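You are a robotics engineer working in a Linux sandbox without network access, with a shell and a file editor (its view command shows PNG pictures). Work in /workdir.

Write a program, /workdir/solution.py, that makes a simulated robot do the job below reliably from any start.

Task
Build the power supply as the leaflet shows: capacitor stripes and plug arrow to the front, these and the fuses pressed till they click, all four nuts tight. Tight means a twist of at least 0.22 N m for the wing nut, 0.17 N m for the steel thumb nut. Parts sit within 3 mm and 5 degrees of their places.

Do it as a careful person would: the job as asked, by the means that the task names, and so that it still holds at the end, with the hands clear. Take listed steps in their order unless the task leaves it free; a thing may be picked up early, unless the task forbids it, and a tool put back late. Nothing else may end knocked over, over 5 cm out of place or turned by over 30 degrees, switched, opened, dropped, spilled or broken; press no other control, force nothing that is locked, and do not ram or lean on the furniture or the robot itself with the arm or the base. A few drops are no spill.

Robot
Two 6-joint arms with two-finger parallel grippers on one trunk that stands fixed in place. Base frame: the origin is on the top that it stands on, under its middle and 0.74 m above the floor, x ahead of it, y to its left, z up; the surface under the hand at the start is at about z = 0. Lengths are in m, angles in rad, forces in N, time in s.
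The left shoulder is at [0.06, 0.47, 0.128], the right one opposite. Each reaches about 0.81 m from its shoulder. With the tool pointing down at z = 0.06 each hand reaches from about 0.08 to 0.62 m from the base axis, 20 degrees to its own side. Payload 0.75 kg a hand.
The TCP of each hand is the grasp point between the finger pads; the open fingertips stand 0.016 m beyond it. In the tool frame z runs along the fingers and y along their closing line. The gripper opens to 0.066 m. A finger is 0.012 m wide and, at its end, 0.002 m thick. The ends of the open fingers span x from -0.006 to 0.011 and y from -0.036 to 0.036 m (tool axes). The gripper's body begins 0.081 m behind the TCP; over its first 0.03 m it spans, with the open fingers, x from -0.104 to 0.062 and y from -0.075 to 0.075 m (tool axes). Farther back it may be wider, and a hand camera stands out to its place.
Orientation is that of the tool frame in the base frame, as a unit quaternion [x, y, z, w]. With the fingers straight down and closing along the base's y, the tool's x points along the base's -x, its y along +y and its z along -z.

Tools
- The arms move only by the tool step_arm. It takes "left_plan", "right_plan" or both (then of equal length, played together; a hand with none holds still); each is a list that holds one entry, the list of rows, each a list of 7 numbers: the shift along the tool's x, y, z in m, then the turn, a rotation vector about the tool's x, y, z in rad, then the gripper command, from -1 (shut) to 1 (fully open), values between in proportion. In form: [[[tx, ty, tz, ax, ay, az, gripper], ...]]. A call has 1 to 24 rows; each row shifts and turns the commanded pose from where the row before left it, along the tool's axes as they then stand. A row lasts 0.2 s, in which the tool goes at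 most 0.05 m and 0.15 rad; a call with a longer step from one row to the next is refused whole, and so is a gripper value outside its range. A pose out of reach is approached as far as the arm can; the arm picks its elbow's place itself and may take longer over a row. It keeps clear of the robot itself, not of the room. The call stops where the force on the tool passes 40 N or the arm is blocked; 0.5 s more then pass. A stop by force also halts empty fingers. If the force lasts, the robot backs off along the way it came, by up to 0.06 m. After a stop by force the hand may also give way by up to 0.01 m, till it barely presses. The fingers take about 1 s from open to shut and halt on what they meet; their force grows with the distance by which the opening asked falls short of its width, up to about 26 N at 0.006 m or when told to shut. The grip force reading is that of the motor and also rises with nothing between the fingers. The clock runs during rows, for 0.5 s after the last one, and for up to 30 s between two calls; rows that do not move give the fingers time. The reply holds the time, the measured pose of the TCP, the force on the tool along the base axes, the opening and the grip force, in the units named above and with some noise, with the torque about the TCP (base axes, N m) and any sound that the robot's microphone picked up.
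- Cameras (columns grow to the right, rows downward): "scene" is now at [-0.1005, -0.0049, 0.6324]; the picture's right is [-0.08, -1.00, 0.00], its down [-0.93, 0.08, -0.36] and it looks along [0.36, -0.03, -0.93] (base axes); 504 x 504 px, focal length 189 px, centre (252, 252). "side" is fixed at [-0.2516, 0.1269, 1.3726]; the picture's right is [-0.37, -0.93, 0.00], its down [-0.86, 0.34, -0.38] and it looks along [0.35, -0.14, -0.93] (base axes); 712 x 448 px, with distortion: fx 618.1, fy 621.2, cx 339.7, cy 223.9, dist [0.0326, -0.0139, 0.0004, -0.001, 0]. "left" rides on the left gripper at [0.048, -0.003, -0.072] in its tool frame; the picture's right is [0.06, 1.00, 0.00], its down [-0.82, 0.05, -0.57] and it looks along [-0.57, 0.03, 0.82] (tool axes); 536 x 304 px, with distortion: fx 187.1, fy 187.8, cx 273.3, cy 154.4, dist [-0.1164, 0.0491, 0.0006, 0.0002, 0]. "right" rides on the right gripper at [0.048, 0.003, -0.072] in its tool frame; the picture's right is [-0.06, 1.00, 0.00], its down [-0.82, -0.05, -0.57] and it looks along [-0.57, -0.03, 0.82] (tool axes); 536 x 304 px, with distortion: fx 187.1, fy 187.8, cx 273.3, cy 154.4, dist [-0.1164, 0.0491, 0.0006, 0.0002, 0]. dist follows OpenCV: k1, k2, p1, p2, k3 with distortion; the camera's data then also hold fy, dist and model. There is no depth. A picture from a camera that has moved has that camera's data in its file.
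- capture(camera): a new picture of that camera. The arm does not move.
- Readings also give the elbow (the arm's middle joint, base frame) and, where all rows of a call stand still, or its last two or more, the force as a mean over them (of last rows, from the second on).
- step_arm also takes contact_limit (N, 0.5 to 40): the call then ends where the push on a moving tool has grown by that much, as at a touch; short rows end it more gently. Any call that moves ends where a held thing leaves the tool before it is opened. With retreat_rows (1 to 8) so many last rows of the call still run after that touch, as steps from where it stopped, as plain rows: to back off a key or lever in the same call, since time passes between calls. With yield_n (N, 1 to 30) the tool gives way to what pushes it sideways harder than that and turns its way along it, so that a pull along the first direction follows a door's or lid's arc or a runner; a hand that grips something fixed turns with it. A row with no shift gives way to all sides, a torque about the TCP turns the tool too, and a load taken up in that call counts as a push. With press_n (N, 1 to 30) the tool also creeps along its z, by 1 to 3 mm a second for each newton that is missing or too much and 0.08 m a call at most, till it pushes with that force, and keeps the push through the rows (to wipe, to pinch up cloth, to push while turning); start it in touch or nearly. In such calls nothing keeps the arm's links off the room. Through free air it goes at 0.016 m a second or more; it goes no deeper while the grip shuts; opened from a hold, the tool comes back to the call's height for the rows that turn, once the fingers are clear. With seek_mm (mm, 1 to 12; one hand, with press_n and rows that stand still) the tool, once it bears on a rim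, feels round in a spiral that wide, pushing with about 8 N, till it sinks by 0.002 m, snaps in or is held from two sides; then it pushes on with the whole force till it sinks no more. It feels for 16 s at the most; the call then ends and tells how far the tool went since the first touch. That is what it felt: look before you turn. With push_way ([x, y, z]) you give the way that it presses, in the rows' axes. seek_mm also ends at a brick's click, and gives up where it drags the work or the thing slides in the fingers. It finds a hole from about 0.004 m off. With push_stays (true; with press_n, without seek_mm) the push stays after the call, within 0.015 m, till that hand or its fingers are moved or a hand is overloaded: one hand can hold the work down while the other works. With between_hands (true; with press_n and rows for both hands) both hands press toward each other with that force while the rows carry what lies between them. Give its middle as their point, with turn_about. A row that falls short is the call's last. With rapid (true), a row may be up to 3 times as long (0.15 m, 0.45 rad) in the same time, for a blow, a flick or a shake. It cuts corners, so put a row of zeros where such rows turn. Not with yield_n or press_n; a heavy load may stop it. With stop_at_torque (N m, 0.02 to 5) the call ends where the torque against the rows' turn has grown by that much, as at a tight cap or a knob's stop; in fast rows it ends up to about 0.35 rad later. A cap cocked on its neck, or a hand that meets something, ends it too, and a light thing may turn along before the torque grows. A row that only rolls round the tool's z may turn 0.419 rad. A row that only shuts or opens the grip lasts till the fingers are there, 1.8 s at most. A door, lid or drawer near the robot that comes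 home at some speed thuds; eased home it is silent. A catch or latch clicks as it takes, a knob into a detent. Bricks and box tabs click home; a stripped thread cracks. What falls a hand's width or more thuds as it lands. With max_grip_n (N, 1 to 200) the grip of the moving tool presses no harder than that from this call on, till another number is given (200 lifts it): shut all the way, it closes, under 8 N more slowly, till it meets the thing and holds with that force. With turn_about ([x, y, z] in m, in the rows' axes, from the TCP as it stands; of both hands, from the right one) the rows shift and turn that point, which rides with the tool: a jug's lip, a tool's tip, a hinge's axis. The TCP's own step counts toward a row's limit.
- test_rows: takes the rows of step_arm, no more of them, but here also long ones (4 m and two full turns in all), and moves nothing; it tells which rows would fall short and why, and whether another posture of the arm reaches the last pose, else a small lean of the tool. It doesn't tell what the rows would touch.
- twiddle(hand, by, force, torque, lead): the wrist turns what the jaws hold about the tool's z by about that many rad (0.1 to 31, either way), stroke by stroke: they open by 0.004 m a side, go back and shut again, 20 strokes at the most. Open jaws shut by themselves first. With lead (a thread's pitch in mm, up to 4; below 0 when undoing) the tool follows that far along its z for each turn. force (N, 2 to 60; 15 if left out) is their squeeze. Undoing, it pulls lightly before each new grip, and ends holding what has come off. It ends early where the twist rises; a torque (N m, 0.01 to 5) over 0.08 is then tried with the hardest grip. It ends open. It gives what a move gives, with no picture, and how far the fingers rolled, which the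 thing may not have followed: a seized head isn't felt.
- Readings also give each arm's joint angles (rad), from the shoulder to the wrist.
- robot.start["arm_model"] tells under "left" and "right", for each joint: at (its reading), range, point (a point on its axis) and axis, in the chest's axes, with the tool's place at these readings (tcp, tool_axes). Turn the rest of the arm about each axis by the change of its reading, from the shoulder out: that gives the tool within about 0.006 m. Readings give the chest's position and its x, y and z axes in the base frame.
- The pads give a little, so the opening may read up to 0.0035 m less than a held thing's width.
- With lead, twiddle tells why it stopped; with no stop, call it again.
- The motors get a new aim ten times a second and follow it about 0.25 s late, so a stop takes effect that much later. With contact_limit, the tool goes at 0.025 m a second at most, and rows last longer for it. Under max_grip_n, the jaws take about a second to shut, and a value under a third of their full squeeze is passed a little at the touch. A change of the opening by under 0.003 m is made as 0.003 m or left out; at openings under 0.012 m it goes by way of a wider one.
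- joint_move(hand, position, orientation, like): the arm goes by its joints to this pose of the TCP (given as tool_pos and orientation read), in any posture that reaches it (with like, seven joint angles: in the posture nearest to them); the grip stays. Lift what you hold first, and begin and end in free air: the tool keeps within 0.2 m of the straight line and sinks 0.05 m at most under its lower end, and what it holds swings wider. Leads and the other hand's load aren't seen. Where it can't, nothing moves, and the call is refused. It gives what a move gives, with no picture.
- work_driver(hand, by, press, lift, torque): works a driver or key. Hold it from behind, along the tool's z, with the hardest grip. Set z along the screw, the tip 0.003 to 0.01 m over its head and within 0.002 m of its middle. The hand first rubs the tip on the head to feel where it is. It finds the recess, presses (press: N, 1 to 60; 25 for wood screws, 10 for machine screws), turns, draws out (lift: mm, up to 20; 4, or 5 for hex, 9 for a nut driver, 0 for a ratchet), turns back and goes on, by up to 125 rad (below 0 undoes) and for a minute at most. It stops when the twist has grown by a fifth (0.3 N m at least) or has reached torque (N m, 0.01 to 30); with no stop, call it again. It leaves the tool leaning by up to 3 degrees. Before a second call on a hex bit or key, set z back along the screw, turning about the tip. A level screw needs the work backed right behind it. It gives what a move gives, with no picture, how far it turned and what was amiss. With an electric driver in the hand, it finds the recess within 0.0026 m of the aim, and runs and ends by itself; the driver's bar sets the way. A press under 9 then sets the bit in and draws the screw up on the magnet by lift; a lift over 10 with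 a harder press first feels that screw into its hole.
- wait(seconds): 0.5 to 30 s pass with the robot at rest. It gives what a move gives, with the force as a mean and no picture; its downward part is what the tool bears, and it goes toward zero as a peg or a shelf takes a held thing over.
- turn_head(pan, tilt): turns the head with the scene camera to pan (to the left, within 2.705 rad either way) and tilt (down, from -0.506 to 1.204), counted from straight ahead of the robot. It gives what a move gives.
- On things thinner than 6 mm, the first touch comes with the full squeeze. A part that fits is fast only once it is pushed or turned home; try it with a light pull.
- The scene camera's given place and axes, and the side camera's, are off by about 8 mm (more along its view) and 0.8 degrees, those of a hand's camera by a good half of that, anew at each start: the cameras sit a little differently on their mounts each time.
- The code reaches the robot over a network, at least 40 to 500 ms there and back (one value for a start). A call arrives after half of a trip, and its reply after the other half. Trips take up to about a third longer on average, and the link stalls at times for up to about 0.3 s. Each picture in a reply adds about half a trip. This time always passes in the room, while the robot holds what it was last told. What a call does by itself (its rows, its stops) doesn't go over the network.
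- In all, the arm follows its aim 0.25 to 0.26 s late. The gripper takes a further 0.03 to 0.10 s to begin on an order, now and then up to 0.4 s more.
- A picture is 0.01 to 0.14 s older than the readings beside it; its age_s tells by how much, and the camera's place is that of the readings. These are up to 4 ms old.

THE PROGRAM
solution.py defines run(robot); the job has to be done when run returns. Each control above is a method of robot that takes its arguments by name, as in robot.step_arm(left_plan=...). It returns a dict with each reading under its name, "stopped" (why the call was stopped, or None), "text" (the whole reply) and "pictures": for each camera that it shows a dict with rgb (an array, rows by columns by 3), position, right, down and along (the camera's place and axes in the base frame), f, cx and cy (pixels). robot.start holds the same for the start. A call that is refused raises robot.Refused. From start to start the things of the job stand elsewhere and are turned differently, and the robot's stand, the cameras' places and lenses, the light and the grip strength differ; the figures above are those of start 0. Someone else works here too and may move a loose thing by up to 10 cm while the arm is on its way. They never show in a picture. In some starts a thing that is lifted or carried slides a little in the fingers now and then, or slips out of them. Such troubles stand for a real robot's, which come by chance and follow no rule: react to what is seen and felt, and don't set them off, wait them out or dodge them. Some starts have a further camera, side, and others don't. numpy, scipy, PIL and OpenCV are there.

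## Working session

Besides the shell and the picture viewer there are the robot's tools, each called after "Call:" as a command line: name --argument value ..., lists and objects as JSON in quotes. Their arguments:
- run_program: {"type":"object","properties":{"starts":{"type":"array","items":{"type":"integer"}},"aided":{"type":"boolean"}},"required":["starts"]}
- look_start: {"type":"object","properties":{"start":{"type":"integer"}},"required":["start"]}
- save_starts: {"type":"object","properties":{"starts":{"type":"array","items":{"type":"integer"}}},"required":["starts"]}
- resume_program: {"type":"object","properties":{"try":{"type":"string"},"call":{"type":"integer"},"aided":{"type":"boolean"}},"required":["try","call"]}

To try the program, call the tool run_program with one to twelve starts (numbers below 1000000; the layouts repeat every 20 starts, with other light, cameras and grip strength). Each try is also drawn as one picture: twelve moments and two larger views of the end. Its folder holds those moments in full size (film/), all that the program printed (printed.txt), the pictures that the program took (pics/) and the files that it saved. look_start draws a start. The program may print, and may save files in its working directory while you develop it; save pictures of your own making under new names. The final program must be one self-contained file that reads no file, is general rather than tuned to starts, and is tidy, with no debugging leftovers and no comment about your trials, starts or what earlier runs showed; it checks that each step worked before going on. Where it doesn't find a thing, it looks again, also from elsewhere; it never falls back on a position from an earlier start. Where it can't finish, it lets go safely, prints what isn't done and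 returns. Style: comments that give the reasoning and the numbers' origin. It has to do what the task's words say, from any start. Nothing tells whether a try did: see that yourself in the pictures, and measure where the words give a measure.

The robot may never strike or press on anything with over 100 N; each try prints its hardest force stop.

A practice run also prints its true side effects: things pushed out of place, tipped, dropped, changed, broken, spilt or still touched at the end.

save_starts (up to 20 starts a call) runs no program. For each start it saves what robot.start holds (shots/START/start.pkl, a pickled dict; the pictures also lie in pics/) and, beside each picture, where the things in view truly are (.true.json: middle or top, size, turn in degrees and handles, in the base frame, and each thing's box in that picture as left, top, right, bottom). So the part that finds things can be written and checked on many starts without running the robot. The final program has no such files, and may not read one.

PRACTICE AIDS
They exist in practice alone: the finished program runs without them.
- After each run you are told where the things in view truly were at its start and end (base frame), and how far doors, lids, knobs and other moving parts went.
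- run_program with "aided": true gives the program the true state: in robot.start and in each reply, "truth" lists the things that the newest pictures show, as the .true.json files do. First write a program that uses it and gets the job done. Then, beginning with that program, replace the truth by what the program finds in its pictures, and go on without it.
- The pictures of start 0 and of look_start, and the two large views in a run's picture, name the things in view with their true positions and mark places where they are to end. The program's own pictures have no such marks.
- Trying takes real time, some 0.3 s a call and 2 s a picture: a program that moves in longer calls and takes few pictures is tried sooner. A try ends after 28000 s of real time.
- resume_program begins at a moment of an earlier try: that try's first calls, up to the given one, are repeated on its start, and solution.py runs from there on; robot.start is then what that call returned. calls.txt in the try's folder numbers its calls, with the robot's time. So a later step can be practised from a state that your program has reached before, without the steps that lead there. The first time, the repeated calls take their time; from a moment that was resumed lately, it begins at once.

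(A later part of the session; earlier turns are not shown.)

```bash
cd /workdir && ls && wc -l src/*.py && cat src/a_base.py src/b_shape.py src/c_kinds.py
```

```text
dev
keep
pics
runs
shots
solution.py
src
start0
states
   80 src/a_base.py
   68 src/b_shape.py
  218 src/c_kinds.py
   88 src/d_view.py
  257 src/e_arm.py
  271 src/f_world.py
  129 src/g_bench.py
  276 src/h_hands.py
  295 src/i_job.py
   17 src/z_run.py
 1699 total
"""Builds the power supply in the leaflet's order.

The arms' readings are off by some mm and degrees, while the holes leave about half a mm of play.
So the hands' cameras measure everything: a model of each part's edges is fitted to the pictures,
and one filter learns from these fits both where the parts are and what the arms' errors are. What
error is left is taken care of by touch: short steps down, and a fresh try where a part stalls.

Every step is checked: a grip by the fingers' opening and a picture, a fit by the depth reached,
a push fit by its click, and a nut by the twist that the wrist bears.
"""
import cv2
import numpy as np
from scipy.spatial.transform import Rotation

# ---------------------------------------------------------------------------------------------
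# Poses. Lengths are in mm throughout; only the calls to the robot are in m.
# ---------------------------------------------------------------------------------------------
X, Y, Z = np.eye(3)
DOWN = np.diag([-1.0, 1.0, -1.0])  # fingers straight down, closing along the base's y


class Failed(Exception):
    """A step that could not be brought to its end."""


def turn(vector):
    return cv2.Rodrigues(np.asarray(vector, float))[0]


def turn_of(matrix):
    return Rotation.from_matrix(matrix).as_rotvec()


def pose(place=(0, 0, 0), axes=np.eye(3)):
    result = np.eye(4)
    result[:3, :3], result[:3, 3] = axes, place
    return result


def inverse(frame):
    return pose(-frame[:3, 3] @ frame[:3, :3], frame[:3, :3].T)


def carry(frame, points):
    """Points given in a frame, in the frame's parent."""
    return np.asarray(points, float) @ frame[:3, :3].T + frame[:3, 3]


def nudged(frame, step):
    """The frame shifted and turned by six numbers along its own axes."""
    return frame @ pose(step[:3], turn(step[3:]))


def raised(frame, height):
    return pose(height * Z) @ frame


def spun(frame, angle):
    return frame @ pose(axes=turn(Z * angle))


def heading(frame):
    return np.arctan2(frame[1, 0], frame[0, 0])


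def wrapped(angle, period=2 * np.pi):
    return (angle + period / 2) % period - period / 2


def length(vectors):
    return np.linalg.norm(vectors, axis=-1)


def unit(vectors):
    return vectors / (length(vectors)[..., None] + 1e-12)


def dot(a, b):
    return (a * b).sum(-1)


# ---------------------------------------------------------------------------------------------
# What the parts look like.
# ---------------------------------------------------------------------------------------------
# A cue weighs log red, green and blue, so that it does not depend on the exposure. It falls
# from the inner side of an edge to the outer one.
LIGHT = np.array([0.34, 0.33, 0.33])
WARM = np.array([1.0, 0.0, -1.0])  # anything against the blue tray
RED = np.array([1.0, -1.0, 0.0])
GREEN = np.array([-0.3, 1.0, -0.7])
YELLOW = np.array([-0.2, 1.0, -0.8])
ANY, FAR, NEAR = 0, -1, 1  # an edge counts always, or only on the side away from / toward the camera


class Shape:
    """A kind of thing in its own frame (z up): edges to measure it by, solids that hide and block."""

    def __init__(self):
        self.edges = np.zeros((0, 15))  # point, tangent, outward, cue, rod radius, side, curve number
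        self.solids = np.zeros((0, 7))  # middle, half sizes, 1 for an upright cylinder / 0 for a box
        self.curves = 0

    def _curve(self, points, tangent, outward, cue, radius, side):
        rows = np.zeros((len(points), 15))
        rows[:, :3], rows[:, 3:6], rows[:, 6:9] = points, tangent, outward
        rows[:, 9:] = *cue, radius, side, self.curves
        self.edges = np.vstack([self.edges, rows])
        self.curves += 1

    def line(self, a, b, outward, cue, side=ANY, radius=0.0):
        span = np.subtract(b, a, dtype=float)
        points = np.linspace(a, b, int(3 + length(span) / 4))
        self._curve(points, unit(span), outward, cue, radius, side)

    def rod(self, a, b, radius, cue):
        """The two outlines of a cylinder, which move round it with the view."""
        self.line(a, b, 0, cue, radius=radius)
        self.line(b, a, 0, cue, radius=radius)

    def ring(self, middle, radius, cue, side=ANY):
        angle = np.linspace(0, 2 * np.pi, int(14 + 1.5 * radius), endpoint=False)
        outward = np.c_[np.cos(angle), np.sin(angle), 0 * angle]
        self._curve(middle + radius * outward, np.cross(Z, outward), outward, cue, 0, side)

    def frame(self, middle, half_x, half_y, cue, side=ANY, corner=1.5):
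        """A level rectangle, without so many mm at each corner."""
        for out, along, reach, half in ((X, Y, half_x, half_y), (Y, X, half_y, half_x)):
            for sign in (1, -1):
                centre, run = middle + sign * reach * out, (half - corner) * along
                self.line(centre - run, centre + run, sign * out, cue, side)

    def box(self, x, y, half_x, half_y, low, high, is_round=0):
        row = x, y, (low + high) / 2, half_x, half_y, (high - low) / 2, is_round
        self.solids = np.vstack([self.solids, row])

    def drum(self, x, y, radius, low, high):
        self.box(x, y, radius, radius, low, high, 1)

    def seen_from(self, eye):
        """The edge points, their outward directions and which of them count from this eye."""
        point, tangent, outward = self.edges[:, :3], self.edges[:, 3:6], self.edges[:, 6:9]
        radius, side = self.edges[:, 12:13], self.edges[:, 13]
        across = np.cross(tangent, eye - point)
        outward = np.where(radius > 0, unit(across), outward)
        grazing = np.sqrt(np.maximum(1 - (radius / (length(across)[:, None] + 1e-9)) ** 2, 0.1))
        point = point + outward * radius / grazing
        return point, outward, side * dot(eye - point, outward) >= 0


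class Kind(Shape):
    """A shape with what is needed to find it and to take it.

    count    how many the leaflet lists
    rests    heights of its origin over the tray's floor: on its holder, if it has one, and off it
    radius   of a circle round it, seen from above
    period   the turn about z after which it looks the same (0 if it is round)
    width    what the fingers span; they close along its y
    tips     the height in its frame down to which the fingertips go
    face     the height of the face that it is searched by
    marks    (cue, region, other region, contrast): the cue is that much higher in the first region
    """

    def __init__(self, name, count, rests, radius, period, width, tips, face, marks):
        super().__init__()
        self.name, self.count, self.rests, self.radius, self.period = name, count, rests, radius, period
        self.width, self.tips, self.face, self.marks = width, tips, face, marks

    @property
    def top(self):
        return (self.solids[:, 2] + self.solids[:, 5]).max()


def band(inner, outer):
    return lambda x, y: (np.hypot(x, y) >= inner) & (np.hypot(x, y) <= outer)


def patch(half_x, half_y, *middles):
    return lambda x, y: np.any([(abs(x - a) <= half_x) & (abs(y - b) <= half_y) for a, b in middles], 0)


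# All dimensions below are the kit's own, measured by fitting these edges to close pictures. The
# contrasts are typical ones; a search accepts about half of them.
FLOOR = 5.0  # the tray's floor over the table
BOLTS = [(-37, 72), (37, 72)]  # on the chassis, whose origin is the middle of its plate's top
BOLT_TOP = 40.7
BOARD_PLACE = np.array([0.0, -39.0, 14.0])
CORNERS = [(-53, 53), (53, -53), (53, 53), (-53, -53)]  # the board's holes; the first two get the nuts
STUD_TOPS = [24.0, 24.0, 20.5, 20.5]
BOARD_TOP = 1.8  # on the board, whose origin is the middle of its underside
FUSE_CLIPS = [(-27, 22), (-27, -22)]
CAPACITOR_RINGS = [(30, 22), (30, -22)]
PLUG_SOCKET = (-48, -14)


def chassis_kind():
    sides, middle = patch(60, 6, (0, 126), (0, -126)), patch(60, 8, (0, 98), (0, -98))
    kind = Kind("chassis", 1, [9], 140, np.pi, 0, 0, 0, [
        (WARM, middle, sides, 0.7),
        (WARM, patch(6, 90, (64, 0)), patch(5, 90, (90, 0)), 0.7),
        (LIGHT, patch(60, 100, (0, 0)), sides, 0.5)])
    kind.line((76.6, -88, 0), (76.6, 88, 0), X, WARM, FAR)
    kind.line((-76.6, -105, 0), (-76.6, 105, 0), -X, LIGHT, FAR)
    kind.line((-76.5, -105, 20.4), (-76.5, 105, 20.4), -X, LIGHT, NEAR)  # the front panel's top
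    for sign in (1, -1):
        kind.line((-55, sign * 111.6, 0), (55, sign * 111.6, 0), sign * Y, WARM, FAR)
        kind.line((-55, sign * 112, 0), (55, sign * 112, 0), sign * Y, LIGHT, NEAR)
    posts = [(x, y, BOLT_TOP, 2.75) for x, y in BOLTS]
    posts += [(x, y + BOARD_PLACE[1], top, 2.35) for (x, y), top in zip(CORNERS, STUD_TOPS)]
    for x, y, top, radius in posts:
        kind.rod((x, y, 2), (x, y, top - 4), radius, -LIGHT)
        kind.drum(x, y, radius, 0, top)
    kind.box(0, 0, 76.6, 111.6, -9, 0)
    kind.box(-78, 0, 1.5, 112, -9, 20.4)
    kind.box(-94, -25, 15, 65, -9, 10)  # the display and the controls
    return kind


def board_kind():
    kind = Kind("board", 1, [10, 0], 87, 2 * np.pi, 48, 13, BOARD_TOP, [
        (GREEN, patch(4, 45, (55, 0), (-55, 0)), patch(2, 45, (66, 0), (-66, 0)), 0.5),
        (GREEN, patch(45, 4, (0, 55), (0, -55)), patch(45, 2, (0, 66), (0, -66)), 0.5),
        (LIGHT, patch(18, 36, (-38, 0)), patch(18, 36, (30, 0)), 0.4)])
    kind.frame(1.9 * Z, 60.8, 60.8, GREEN, FAR, 4)
    kind.frame(1.0 * Z, 60.8, 60.8, GREEN, NEAR, 4)
    for x, y in CORNERS:
        kind.ring(np.array([x, y, 1.6]), 3.1, -GREEN)
    socket = np.array([*PLUG_SOCKET, 8.8])
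    kind.frame(socket, 8.8, 14.8, LIGHT)
    kind.frame(socket, 6.4, 12.4, -LIGHT)
    kind.box(*PLUG_SOCKET, 8.8, 14.8, 0, 8.8)
    for x, y in CAPACITOR_RINGS:
        kind.ring(np.array([x, y, 6.3]), 15.2, -GREEN, FAR)
        kind.drum(x, y, 15.2, 0, 6.3)
    for x, y in FUSE_CLIPS:
        for end in (y - 12.5, y + 12.5):
            kind.box(x, end, 6.5, 3, 0, 9.6)
            for sign in (1, -1):
                kind.line((x + sign * 6.5, end - 2, 9.6), (x + sign * 6.5, end + 2, 9.6), sign * X, -GREEN, FAR)
    kind.box(0, 0, 60.8, 60.8, 1, BOARD_TOP)
    kind.box(0, 0, 7, 24, 0, 32)  # the heat sink, by which it is carried
    return kind


def washer_kind(name, radius, cue, contrast):
    outside = band(radius + 2, radius + 6)
    kind = Kind(name, 2, [9, 0], radius, 0, 2 * radius, -4, 3, [
        (cue, band(radius - 6, radius - 2), outside, contrast),
        (cue, band(6, 11), outside, contrast)])
    kind.ring(2.9 * Z, radius, cue, FAR)
    kind.ring(2.0 * Z, radius, cue, NEAR)
    kind.ring(2.9 * Z, 3.5, -cue, NEAR)
    kind.drum(0, 0, radius - 0.5, 0, 2.9)
    return kind


def transformer_kind():
    kind = Kind("transformer", 2, [0], 29, 0, 58, 7, 27, [
        (RED, band(16, 24), band(5, 11), 0.7),
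        (RED, band(16, 24), band(36, 42), 1.0)])
    kind.ring(27.1 * Z, 3.66, -LIGHT)
    kind.ring(27.1 * Z, 12.9, -WARM)
    kind.ring(25.7 * Z, 27.6, WARM, FAR)
    kind.ring(20.1 * Z, 29.1, RED, NEAR)  # copper over the yellow band
    kind.drum(0, 0, 29, 0, 20)
    kind.drum(0, 0, 25, 0, 25.7)
    return kind


def wing_nut_kind():
    """Its wings lie along its x. It is taken by the hub: fingers that slide off the wings' ends undo it."""
    tray = patch(8, 3, (0, 12), (0, -12))
    kind = Kind("wing nut", 2, [0], 17, np.pi, 13.6, 3, 9, [
        (LIGHT, band(3.8, 6), band(0, 2.2), 1.0),
        (WARM, band(3.8, 6), tray, 0.6),
        (WARM, patch(4, 1.5, (12, 0), (-12, 0)), tray, 0.35)])
    kind.ring(8.9 * Z, 3.03, -LIGHT)
    kind.ring(8.9 * Z, 6.8, WARM, FAR)
    for end in (1, -1):
        for sign in (1, -1):
            kind.line((end * 8, sign * 1.45, 10.5), (end * 11, sign * 1.45, 15.5), sign * Y, WARM)
            kind.line((end * 12, sign * 1.45, 16.7), (end * 15, sign * 1.45, 16.7), sign * Y, WARM)
        kind.box(end * 14.3, 0, 2.7, 1.45, 9, 16.7)
        kind.box(end * 9, 0, 2.7, 1.45, 3, 10)
    kind.drum(0, 0, 6.8, 0, 8.9)
    return kind


def spacer_kind():
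    kind = Kind("spacer", 4, [0], 6.5, 0, 13, 2.5, 14, [
        (LIGHT, band(3.5, 5.7), band(0, 2), 1.0),
        (LIGHT, band(3.5, 5.7), band(8, 11), 0.6)])
    kind.ring(14 * Z, 2.8, -LIGHT)
    kind.ring(14 * Z, 6.55, WARM, FAR)
    kind.ring(0.2 * Z, 6.55, WARM, NEAR)
    kind.drum(0, 0, 6.5, 0, 14)
    return kind


def thumb_nut_kind():
    kind = Kind("thumb nut", 2, [0], 12, 0, 24, 3, 14, [
        (LIGHT, band(4, 10), band(0, 1.8), 1.0),
        (WARM, band(8, 10.5), band(14, 18), 0.6)])
    kind.ring(14 * Z, 2.52, -LIGHT)
    kind.ring(14 * Z, 11.6, WARM)
    kind.drum(0, 0, 11.6, 0, 14)
    return kind


def fuse_kind():
    glass, beside = patch(8, 2, (0, 0)), patch(7, 1.5, (0, 6), (0, -6))
    kind = Kind("fuse", 2, [11, 3], 16, np.pi, 6, -4.5, 1, [
        (LIGHT, glass, beside, 0.45),
        (WARM, glass, beside, 0.5),
        (GREEN, glass, beside, 0.16),  # unlike its pink cradle
        (LIGHT, patch(2, 2, (13, 0), (-13, 0)), patch(2, 2, (20, 0), (-20, 0)), 0.5)])
    kind.rod((-15, 0, 0), (15, 0, 0), 2.8, LIGHT)
    for sign in (1, -1):
        for end, side in ((15.9, FAR), (16.5, NEAR)):  # the near end shows its face, and so looks longer
            kind.line((sign * end, -1.2, 2.8), (sign * end, 1.2, 2.8), sign * X, LIGHT, side)
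    kind.box(0, 0, 15.9, 2, -3, 2)
    return kind


def capacitor_kind():
    """Its stripe is on its -x side, so it is the right way round when it lies along the board's axes."""
    kind = Kind("capacitor", 2, [0], 12.5, 2 * np.pi, 25, 24, 40, [
        (LIGHT, band(0, 8.5), band(10.5, 12.2), 0.7),
        (WARM, band(0, 8.5), band(10.5, 12.2), 0.6),
        (LIGHT, patch(1, 2.5, (-11, 0)), band(10.5, 12.2), 0.6)])
    kind.ring(40 * Z, 9.65, LIGHT)
    kind.ring(39.5 * Z, 12.3, -LIGHT, FAR)
    kind.rod((0, 0, 9), (0, 0, 37), 12.3, -LIGHT)
    for sign in (1, -1):
        kind.line((-11.2, sign * 5.45, 9), (-11.2, sign * 5.45, 35), sign * Y, WARM)
    kind.drum(0, 0, 12.3, 0, 39.5)
    return kind


def plug_kind():
    """Its arrow points along its -x."""
    body = patch(4, 2, (0, 8.5), (0, -8.5))
    kind = Kind("plug", 1, [0], 13.5, 2 * np.pi, 24, 10, 22, [
        (RED, body, band(19, 23), 1.0),
        (RED, body, patch(2, 1.5, (1, 0)), 0.6),
        (RED, patch(1, 1, (-3, 3.2), (-3, -3.2)), patch(1, 1, (2.7, 3), (2.7, -3)), 0.45)])
    kind.frame(22 * Z, 5.7, 11.75, RED, FAR)
    kind.frame(0.4 * Z, 5.7, 11.75, RED, NEAR)
    arrow = np.array([[-4.5, 0, 22], [3.85, -5, 22], [3.85, 5, 22]])
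    for a, b in zip(arrow, np.roll(arrow, -1, 0)):
        kind.line(a + 0.15 * (b - a), b - 0.15 * (b - a), unit(np.cross(b - a, Z)), -RED)
    kind.box(0, 0, 5.7, 11.75, 0, 22)
    return kind


CHASSIS, BOARD, TRANSFORMER = chassis_kind(), board_kind(), transformer_kind()
PAD, DISC = washer_kind("pad", 26, RED, 1.2), washer_kind("clamp disc", 23, YELLOW, 0.9)
WING_NUT, THUMB_NUT, SPACER = wing_nut_kind(), thumb_nut_kind(), spacer_kind()
FUSE, CAPACITOR, PLUG = fuse_kind(), capacitor_kind(), plug_kind()
# The most telling kinds are searched first, and their places are then ruled out for the others.
LOOSE_KINDS = [BOARD, TRANSFORMER, PAD, DISC, PLUG, THUMB_NUT, CAPACITOR, WING_NUT, SPACER, FUSE]

# A finger as its hand's camera sees it, in the tool's frame with y counted from its inner face.
FINGER_OUTLINE = np.array([[-34, 9, -66], [-19.7, 5.3, -30.7], [-1.8, 0.4, 17.1], [6.6, 1.5, 18.2],
                           [14.3, 17.8, -18], [20.5, 25, -36], [22, 90, -36], [-34, 90, -66]])
TIP = 16.0  # the fingertips stand so far beyond the TCP
```

```bash
cd /workdir && cat src/d_view.py src/e_arm.py
```

```text
# ---------------------------------------------------------------------------------------------
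# Pictures.
# ---------------------------------------------------------------------------------------------
class View:
    """One picture with its lens; a hand's picture also keeps the arm's state."""

    def __init__(self, picture, arm=None):
        self.rgb = picture["rgb"].astype(np.float32)
        self.focal = np.array([picture["f"], picture.get("fy", picture["f"])])
        self.centre = np.array([picture["cx"], picture["cy"]]) - 0.5  # pixel middles are whole numbers
        self.bend = picture.get("dist", np.zeros(5))
        axes = np.array([picture["right"], picture["down"], picture["along"]]).T
        self.told = pose(1000 * np.asarray(picture["position"]), turn(turn_of(axes)))
        self.arm, self.fingers = arm, None
        if arm:
            self.joints, self.opening = arm.joints, arm.opening

    def locate(self):
        """Takes the joints from the camera's told place, which is newer than the last readings."""
        self.joints = self.arm.solve(self.told @ inverse(self.arm.told_mount), self.joints, true=False)
        self.fingers = None

    def pixels(self, points):
        """Where points of the camera's frame lie in the picture (OpenCV's lens model)."""
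        k1, k2, p1, p2, k3 = self.bend
        depth = np.maximum(points[..., 2], 1.0)
        x, y = points[..., 0] / depth, points[..., 1] / depth
        r = x * x + y * y
        gain = 1 + r * (k1 + r * (k2 + r * k3))
        bent = [x * gain + 2 * p1 * x * y + p2 * (r + 2 * x * x), y * gain + p1 * (r + 2 * y * y) + 2 * p2 * x * y]
        return np.stack(bent, -1) * self.focal + self.centre

    def colours(self, pixels):
        grid = np.clip(pixels, -9, 9999).astype(np.float32)
        return np.maximum(cv2.remap(self.rgb, grid, None, cv2.INTER_CUBIC, borderMode=cv2.BORDER_REPLICATE), 0)

    def blackness(self, pixels):
        """1 in and beside wide black patches, which mostly are the robot's own arms, and else 0."""
        wide = cv2.erode((self.rgb.max(2) < 55).astype(np.uint8), np.ones((5, 5)))
        return cv2.remap(cv2.dilate(wide, np.ones((13, 13))), pixels.astype(np.float32), None, cv2.INTER_NEAREST)

    @staticmethod
    def _cell(points):
        """A cell of a 900 x 600 raster without lens bend, in which the fingers' edges are straight."""
        return np.round(points[..., :2] / np.maximum(points[..., 2:], 1.0) * 200 + (450, 300)).astype(np.int32)

    def shows(self, points, pixels):
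        """Which points of the camera's frame are inside the picture and clear of the fingers."""
        size = np.array(self.rgb.shape[1::-1])
        clear = (points[..., 2] > 15) & (pixels > 3).all(-1) & (pixels < size - 4).all(-1)
        if self.arm:
            if self.fingers is None:
                self.fingers = np.zeros((600, 900), np.uint8)
                for sign in (1, -1):
                    outline = (FINGER_OUTLINE + Y * self.opening / 2) * (1, sign, 1)
                    corners = [self._cell(carry(inverse(self.arm.mount()), outline))]
                    cv2.fillPoly(self.fingers, corners, 1)
                    cv2.polylines(self.fingers, corners, True, 1, 5)  # the blur reaches 2 px farther
            cell = np.clip(self._cell(points), 0, (899, 599))
            clear &= self.fingers[cell[..., 1], cell[..., 0]] == 0
        return clear

    def edge_offsets(self, pixels, normals, cues, reach):
        """Per point, how far along its normal the edge with its cue lies, and whether there is one."""
        steps = np.arange(-reach - 2.5, reach + 2.51, 0.5)
        strip = self.colours(pixels[:, None] + normals[:, None] * steps[:, None])
        cue = dot(np.log(strip + 12), cues[:, None])  # 12 grey levels keep the grain of black in bounds
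        fall = cue[:, 3:-7] - cue[:, 7:-3]
        sharp = length(strip[:, 4:-6] - strip[:, 6:-4])
        merit = np.maximum(fall, 0) * np.sqrt(sharp) * np.exp(-0.5 * (steps[5:-5] / reach) ** 2)
        best, each = merit.argmax(1), np.arange(len(pixels))
        # To a fraction of a pixel: the centroid of the slope of the colour that changes there.
        near = strip[each[:, None], best[:, None] + np.arange(1, 10)]
        slope = dot(near[:, :-2] - near[:, 2:], unit(near[:, 2] - near[:, 6])[:, None])
        weight = np.maximum(slope - 0.4 * slope.max(1, keepdims=True), 0) + 1e-9
        offset = steps[best + 5] + weight @ np.arange(-1.5, 1.6, 0.5) / weight.sum(1)
        return offset, (fall[each, best] > 0.09) & (slope.max(1) > 7)

    def edge_strengths(self, pixels, normals):
        """Per point, from -1 to 1, how much more the colour changes along its normal than across it.

        This needs no cue, so it also serves where the background is unknown and metal mirrors it.
        """
        ways = np.stack([normals, normals[:, ::-1] * (1, -1)], 1)
        ahead, behind = (np.log(self.colours(pixels[:, None] + sign * 0.9 * ways) + 12) for sign in (1, -1))
        along, across = length(ahead - behind).T
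        return (along - across) / (along + across + 0.4)

# ---------------------------------------------------------------------------------------------
# The arms.
# ---------------------------------------------------------------------------------------------
MOVING = [0, 1, 3, 4, 5, 6]  # the third of the seven readings is not a joint
# What makes the true hand differ from the read one, with its likely size: the zeros of the six
# joints, the shift and turn of the camera on its mount, and the shift and tilt of the arm's foot.
ERROR_SPREAD = np.array([0.015, 0.008, 0.006, 0.04, 0.04, 0.04, 4, 4, 6, 0.006, 0.006, 0.006,
                         8, 4, 3, 0.006, 0.006, 0.0001])
STIFFNESS = np.array([290, 290, 240, 100, 100, 30.0])  # N m / rad, from force readings against lag
SCATTER = np.array([1.3, 1.9, 2.6, 1.9, 3.4, 2.0]) / 1000  # rad, of where each joint stops after like moves


class Arm:
    """Moves the true tool, given what is known of the errors, in spite of the joints' friction."""

    def __init__(self, robot, hand):
        self.robot, self.hand = robot, hand
        start, model = robot.start, robot.start["arm_model"][hand]
        chest = pose(1000 * np.array(start["chest position"]), turn(turn_of(np.transpose(start["chest axes"]))))
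        self.zero, self.limits = np.array(model["at"])[MOVING], np.array(model["range"])[MOVING]
        self.points = carry(chest, 1000 * np.array(model["point"])[MOVING])
        self.axes = unit(np.array(model["axis"])[MOVING]) @ chest[:3, :3].T
        self.end = chest @ pose(1000 * np.array(model["tcp"]), turn(turn_of(np.transpose(model["tool_axes"]))))
        self.clockwise = np.sign(self.axes[5] @ self.end[:3, 2])  # the way of the last joint that tightens a nut
        self.errors = np.zeros(18)
        self.slot = None  # where its errors lie in the world's covariance
        self.joints = self.zero.copy()
        self.aim = None  # the commanded joints; the robot doesn't tell them
        self.friction = np.ones(6)  # relative to the typical one
        self.sense = np.zeros(6)  # the way each joint was last driven
        self.lag_doubt = np.diag(np.repeat([0, 0.25 ** 2], 6))  # covariance of commanded pose and friction
        self.push = 0.0  # N, with which the tool is to bear down; below 0 for a load
        self.grip = 1.0
        self.first_rows = []  # to be played ahead of the next move
        self.clicked = False  # set by a click that is heard
        self.mounts = []
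        self.read(start)
        self.lose_aim()

    # Kinematics

    def chain(self, joints):
        """The tool's pose, the joints' axes and points on them, without errors."""
        axes, points, frame = np.zeros((6, 3)), np.zeros((6, 3)), np.eye(4)
        for i, (axis, point) in enumerate(zip(self.axes, self.points)):
            axes[i], points[i] = frame[:3, :3] @ axis, carry(frame, point)
            spin = turn(axis * (joints[i] - self.zero[i]))
            frame = frame @ pose(point - spin @ point, spin)
        return frame @ self.end, axes, points

    def foot(self):
        tilt, shoulder = turn(self.errors[15:]), self.points[1]
        return pose(shoulder - tilt @ shoulder + self.errors[12:15], tilt)

    def tool(self, joints=None):
        """The true pose of the tool at these readings of the joints, or at the present ones."""
        return self.foot() @ self.chain((self.joints if joints is None else joints) + self.errors[:6])[0]

    def mount(self):
        """The true pose of the camera in the tool's frame."""
        told = self.told_mount
        return pose(told[:3, 3] + self.errors[6:9], turn(self.errors[9:12]) @ told[:3, :3])

    def jacobian(self, joints, point):
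        """The shift of a point that rides on the tool, and the tool's turn, per turn of each joint."""
        _, axes, points = self.chain(joints + self.errors[:6])
        axes = axes @ self.foot()[:3, :3].T
        return np.vstack([np.cross(axes, point - carry(self.foot(), points)).T, axes.T])

    def error_jacobian(self, joints, point):
        """The same for a point that rides on the camera, per change of each of the 18 errors."""
        tool, none = self.tool(joints), np.zeros((3, 3))
        axes, eye = tool[:3, :3], carry(tool, self.mount()[:3, 3])
        return np.hstack([self.jacobian(joints, point), np.block([
            [axes, np.cross(axes.T, point - eye).T, np.eye(3), np.cross(np.eye(3), point - self.points[1]).T],
            [none, axes, none, np.eye(3)]])])

    def solve(self, target, joints, true=True):
        """The joint readings, near the given ones, that bring the true (or the read) tool to a pose."""
        offsets = self.errors[:6] if true else 0
        target = inverse(self.foot()) @ target if true else target
        joints = joints + offsets
        for _ in range(40):
            frame, axes, points = self.chain(joints)
            miss = np.r_[target[:3, 3] - frame[:3, 3], turn_of(target[:3, :3] @ frame[:3, :3].T)]
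            step = np.linalg.solve(np.vstack([np.cross(axes, frame[:3, 3] - points).T, axes.T]), miss)
            joints = joints + step / max(1, abs(step).max() / 0.4)
            if abs(step).max() < 1e-4:
                return joints - offsets
        raise Failed(f"out of the {self.hand} arm's reach")

    def posture(self, target):
        """The joints for a pose, with the wrist's roll wound into its range."""
        joints = self.solve(target, self.joints)
        joints[5] = wrapped(joints[5])
        if (joints < self.limits[:, 0] + 0.06).any() or (joints > self.limits[:, 1] - 0.06).any():
            raise Failed(f"out of the {self.hand} arm's reach")
        return joints

    # Readings

    def read(self, reply):
        def get(name):
            return np.array(reply[f"{self.hand}_{name}"], float)

        self.reply = self.listen(reply)
        self.told = pose(1000 * get("tool_pos"), Rotation.from_quat(get("orientation")).as_matrix())
        # The angles are rounded to 1 mrad, half a mm at the tool; the tool's pose refines them.
        coarse = get("joint angles")[MOVING]
        frame, axes, points = self.chain(coarse)
        weight = np.repeat([1 / 0.05, 1 / 0.0008], 3)
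        slope = np.vstack([np.cross(axes, frame[:3, 3] - points).T, axes.T]) * weight[:, None]
        miss = np.r_[self.told[:3, 3] - frame[:3, 3], turn_of(self.told[:3, :3] @ frame[:3, :3].T)] * weight
        self.joints = coarse + np.linalg.solve(slope.T @ slope + np.eye(6) / 0.0004 ** 2, slope.T @ miss)
        self.force = get("mean force" if f"{self.hand}_mean force" in reply else "contact_force")
        self.torque = get("torque")
        self.opening = 1000 * float(get("grip_width"))

    def listen(self, reply):
        self.clicked |= any(sound in str(reply.get("heard")) for sound in ("snap", "click"))
        return reply

    def touches(self):
        """Whether the tool bears on something. On the way down through free air, friction reads as 1 to 3 N."""
        return self.force[2] - min(self.push, 0) > 3.5

    def wound(self):
        """How far the wrist is rolled from the middle of its range, the way that tightens a nut."""
        return self.clockwise * self.joints[5]

    def look(self):
        view = View(self.listen(self.robot.capture(camera=self.hand))["pictures"][self.hand], self)
        # The camera's told place on the hand: readings are rounded, so all pictures so far are averaged.
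        self.mounts.append(inverse(self.told) @ view.told)
        if len(self.mounts) <= SURVEY_VIEWS:
            mean = np.mean(self.mounts, 0)
            self.told_mount = pose(mean[:3, 3], turn(turn_of(mean[:3, :3])))
        return view

    # Motion

    def lag(self, joints):
        """How far each joint's command leads it (rad): for the sag, and for the friction against either way.

        Both were fitted to readings in free air. The shoulder's grow with the weight's lever, for
        which the reaches of elbow and wrist stand.
        """
        frame, axes, points = self.chain(joints)
        lever = (points[2] + points[4] - 2 * points[1]) @ np.cross(axes[1], Z) / 1000
        sag = np.array([0, 3.3 - 28.6 * lever, -4, 0, 0, 0])
        sag -= self.push * np.cross(axes, frame[:3, 3] - points)[:, 2] / STIFFNESS
        return sag / 1000, np.array([2.5, 5.2 + 13.7 * lever, 6.3, 1.8, 3.9, 2.6]) / 1000

    def command(self, joints, sense):
        sag, friction = self.lag(joints)
        return joints + sag + friction * self.friction * sense

    def send(self, aims, rest=0):
        """Plays commanded joints, one per row, then so many still rows. Tells whether all were played."""
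        rows, last = [], self.chain(self.aim)[0]
        for aim in aims:
            frame = self.chain(aim)[0]
            step = inverse(last) @ frame
            shift, spin = step[:3, 3], turn_of(step[:3, :3])
            parts = int(max(length(shift) / 49, length(spin) / 0.149)) + 1  # a row's limits
            for part in range(parts):
                rows.append([*(shift / parts / 1000) @ turn(spin * part / parts), *spin / parts, self.grip])
            last, self.aim = frame, aim.copy()
        return self.play(rows + [[0, 0, 0, 0, 0, 0, self.grip]] * rest)

    def play(self, rows, **options):
        rows, self.first_rows = self.first_rows + rows, []
        for first in range(0, len(rows), 24):
            plan = [[float(number) for number in row] for row in rows[first:first + 24]]
            self.read(self.robot.step_arm(**{f"{self.hand}_plan": [plan]}, **options))
            if self.reply["stopped"] or "out of reach" in self.reply["text"]:
                self.lose_aim()
                return False
        return True

    def lose_aim(self):
        """After a stop the robot commands about the pose that it is in."""
        self.sense = np.zeros(6)
        self.aim = self.command(self.joints, self.sense)
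        slope = self.jacobian(self.joints, np.zeros(3)) * (0.002, 0.01, 0.006, 0.003, 0.005, 0.005)
        self.lag_doubt[:6, :6] += slope @ slope.T

    def follow(self, path, rest=0):
        """Drives the joints along a path. Each command leads by the friction against the way ahead."""
        path = np.array([self.joints, *path])
        senses, sense = [], self.sense
        for i in range(1, len(path)):
            ahead = path[min(i + 1, len(path) - 1)] - path[max(i - 2, 0)]
            sense = np.where(abs(ahead) > 0.0012, np.sign(ahead), 0.5 * sense)
            senses.append(sense)
        aims = [self.command(joints, sense) for joints, sense in zip(path[1:], senses)]
        if abs(senses[0] - self.sense)[1:3].max() > 0.6:
            # The big joints' slack is taken up first, or the wrist would swing out before they start.
            aims.insert(0, self.command(path[0], 0.8 * senses[0]))
        self.sense = sense
        done = self.send(aims, rest)
        if done and self.push <= 0 and not self.touches():
            self.learn(path)
        return done

    def learn(self, path):
        """Corrects aim and friction by where the joints came to rest (a Kalman filter).

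        Rows are steps from the last commanded pose, so an error in that pose stays one rigid shift and turn.
        """
        twist = self.jacobian(self.joints, np.zeros(3))
        drift = twist * (0.0006 + 0.002 * min(abs(path[-1] - path[0])[:5].max(), 1))
        self.lag_doubt[:6, :6] += drift @ drift.T
        friction = self.lag(self.joints)[1]
        driven = (([self.joints, path[-1]] - path[0]) * self.sense > 0.004).any(0) & (abs(self.sense) == 1)
        miss = self.aim - self.command(self.joints, self.sense)
        slope = np.hstack([np.linalg.inv(twist), np.diag(friction * self.sense)])
        expected = slope @ self.lag_doubt @ slope.T + np.diag((SCATTER + ~driven * friction) ** 2)
        gain = self.lag_doubt @ slope.T @ np.linalg.inv(expected)
        self.lag_doubt -= gain @ expected @ gain.T
        self.aim -= slope[:, :6] @ gain[:6] @ miss
        self.friction = np.clip(self.friction + gain[6:] @ miss, 0.4, 2)

    def path(self, targets, step):
        """Joints along straight lines through true tool poses, so many mm apart."""
        path = [self.joints]
        for target in targets:
            first, last = path[-1], self.posture(target)
            start = self.tool(first)[:3, 3]
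            count = int(max(length(target[:3, 3] - start) / step, length(last - first) / 0.135)) + 1
            for share in np.arange(1, count) / count:
                guess = first + share * (last - first)
                between = pose(start + share * (target[:3, 3] - start), self.tool(guess)[:3, :3])
                path.append(self.solve(between, guess))
            path.append(last)
        return path[1:]

    def move(self, *targets, step=35, rest=0):
        return self.follow(self.path(targets, step), rest)

    def roll(self, angle, pace=0.4, rest=0, **options):
        """Turns the last joint alone, above 0 clockwise from above. Tells whether it went all the way."""
        count = int(abs(angle) / pace) + 1
        self.aim[5] += self.clockwise * angle
        return self.play([[0, 0, 0, 0, 0, step, self.grip] for step in [angle / count] * count + [0] * rest], **options)

    def relax(self, rest=0):
        """Takes the lead out of the command, so that the tool bears on nothing and gives way to all sides."""
        self.push, self.sense = 0.0, np.zeros(6)
        return self.send([self.command(self.joints, self.sense)], rest)

    def set_opening(self, opening, wait=True):
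        """Takes effect with the next move, which may wait for the fingers."""
        self.grip = float(np.clip(opening / 33 - 1, -1, 1))
        self.first_rows = [[0, 0, 0, 0, 0, 0, self.grip]] * wait
```

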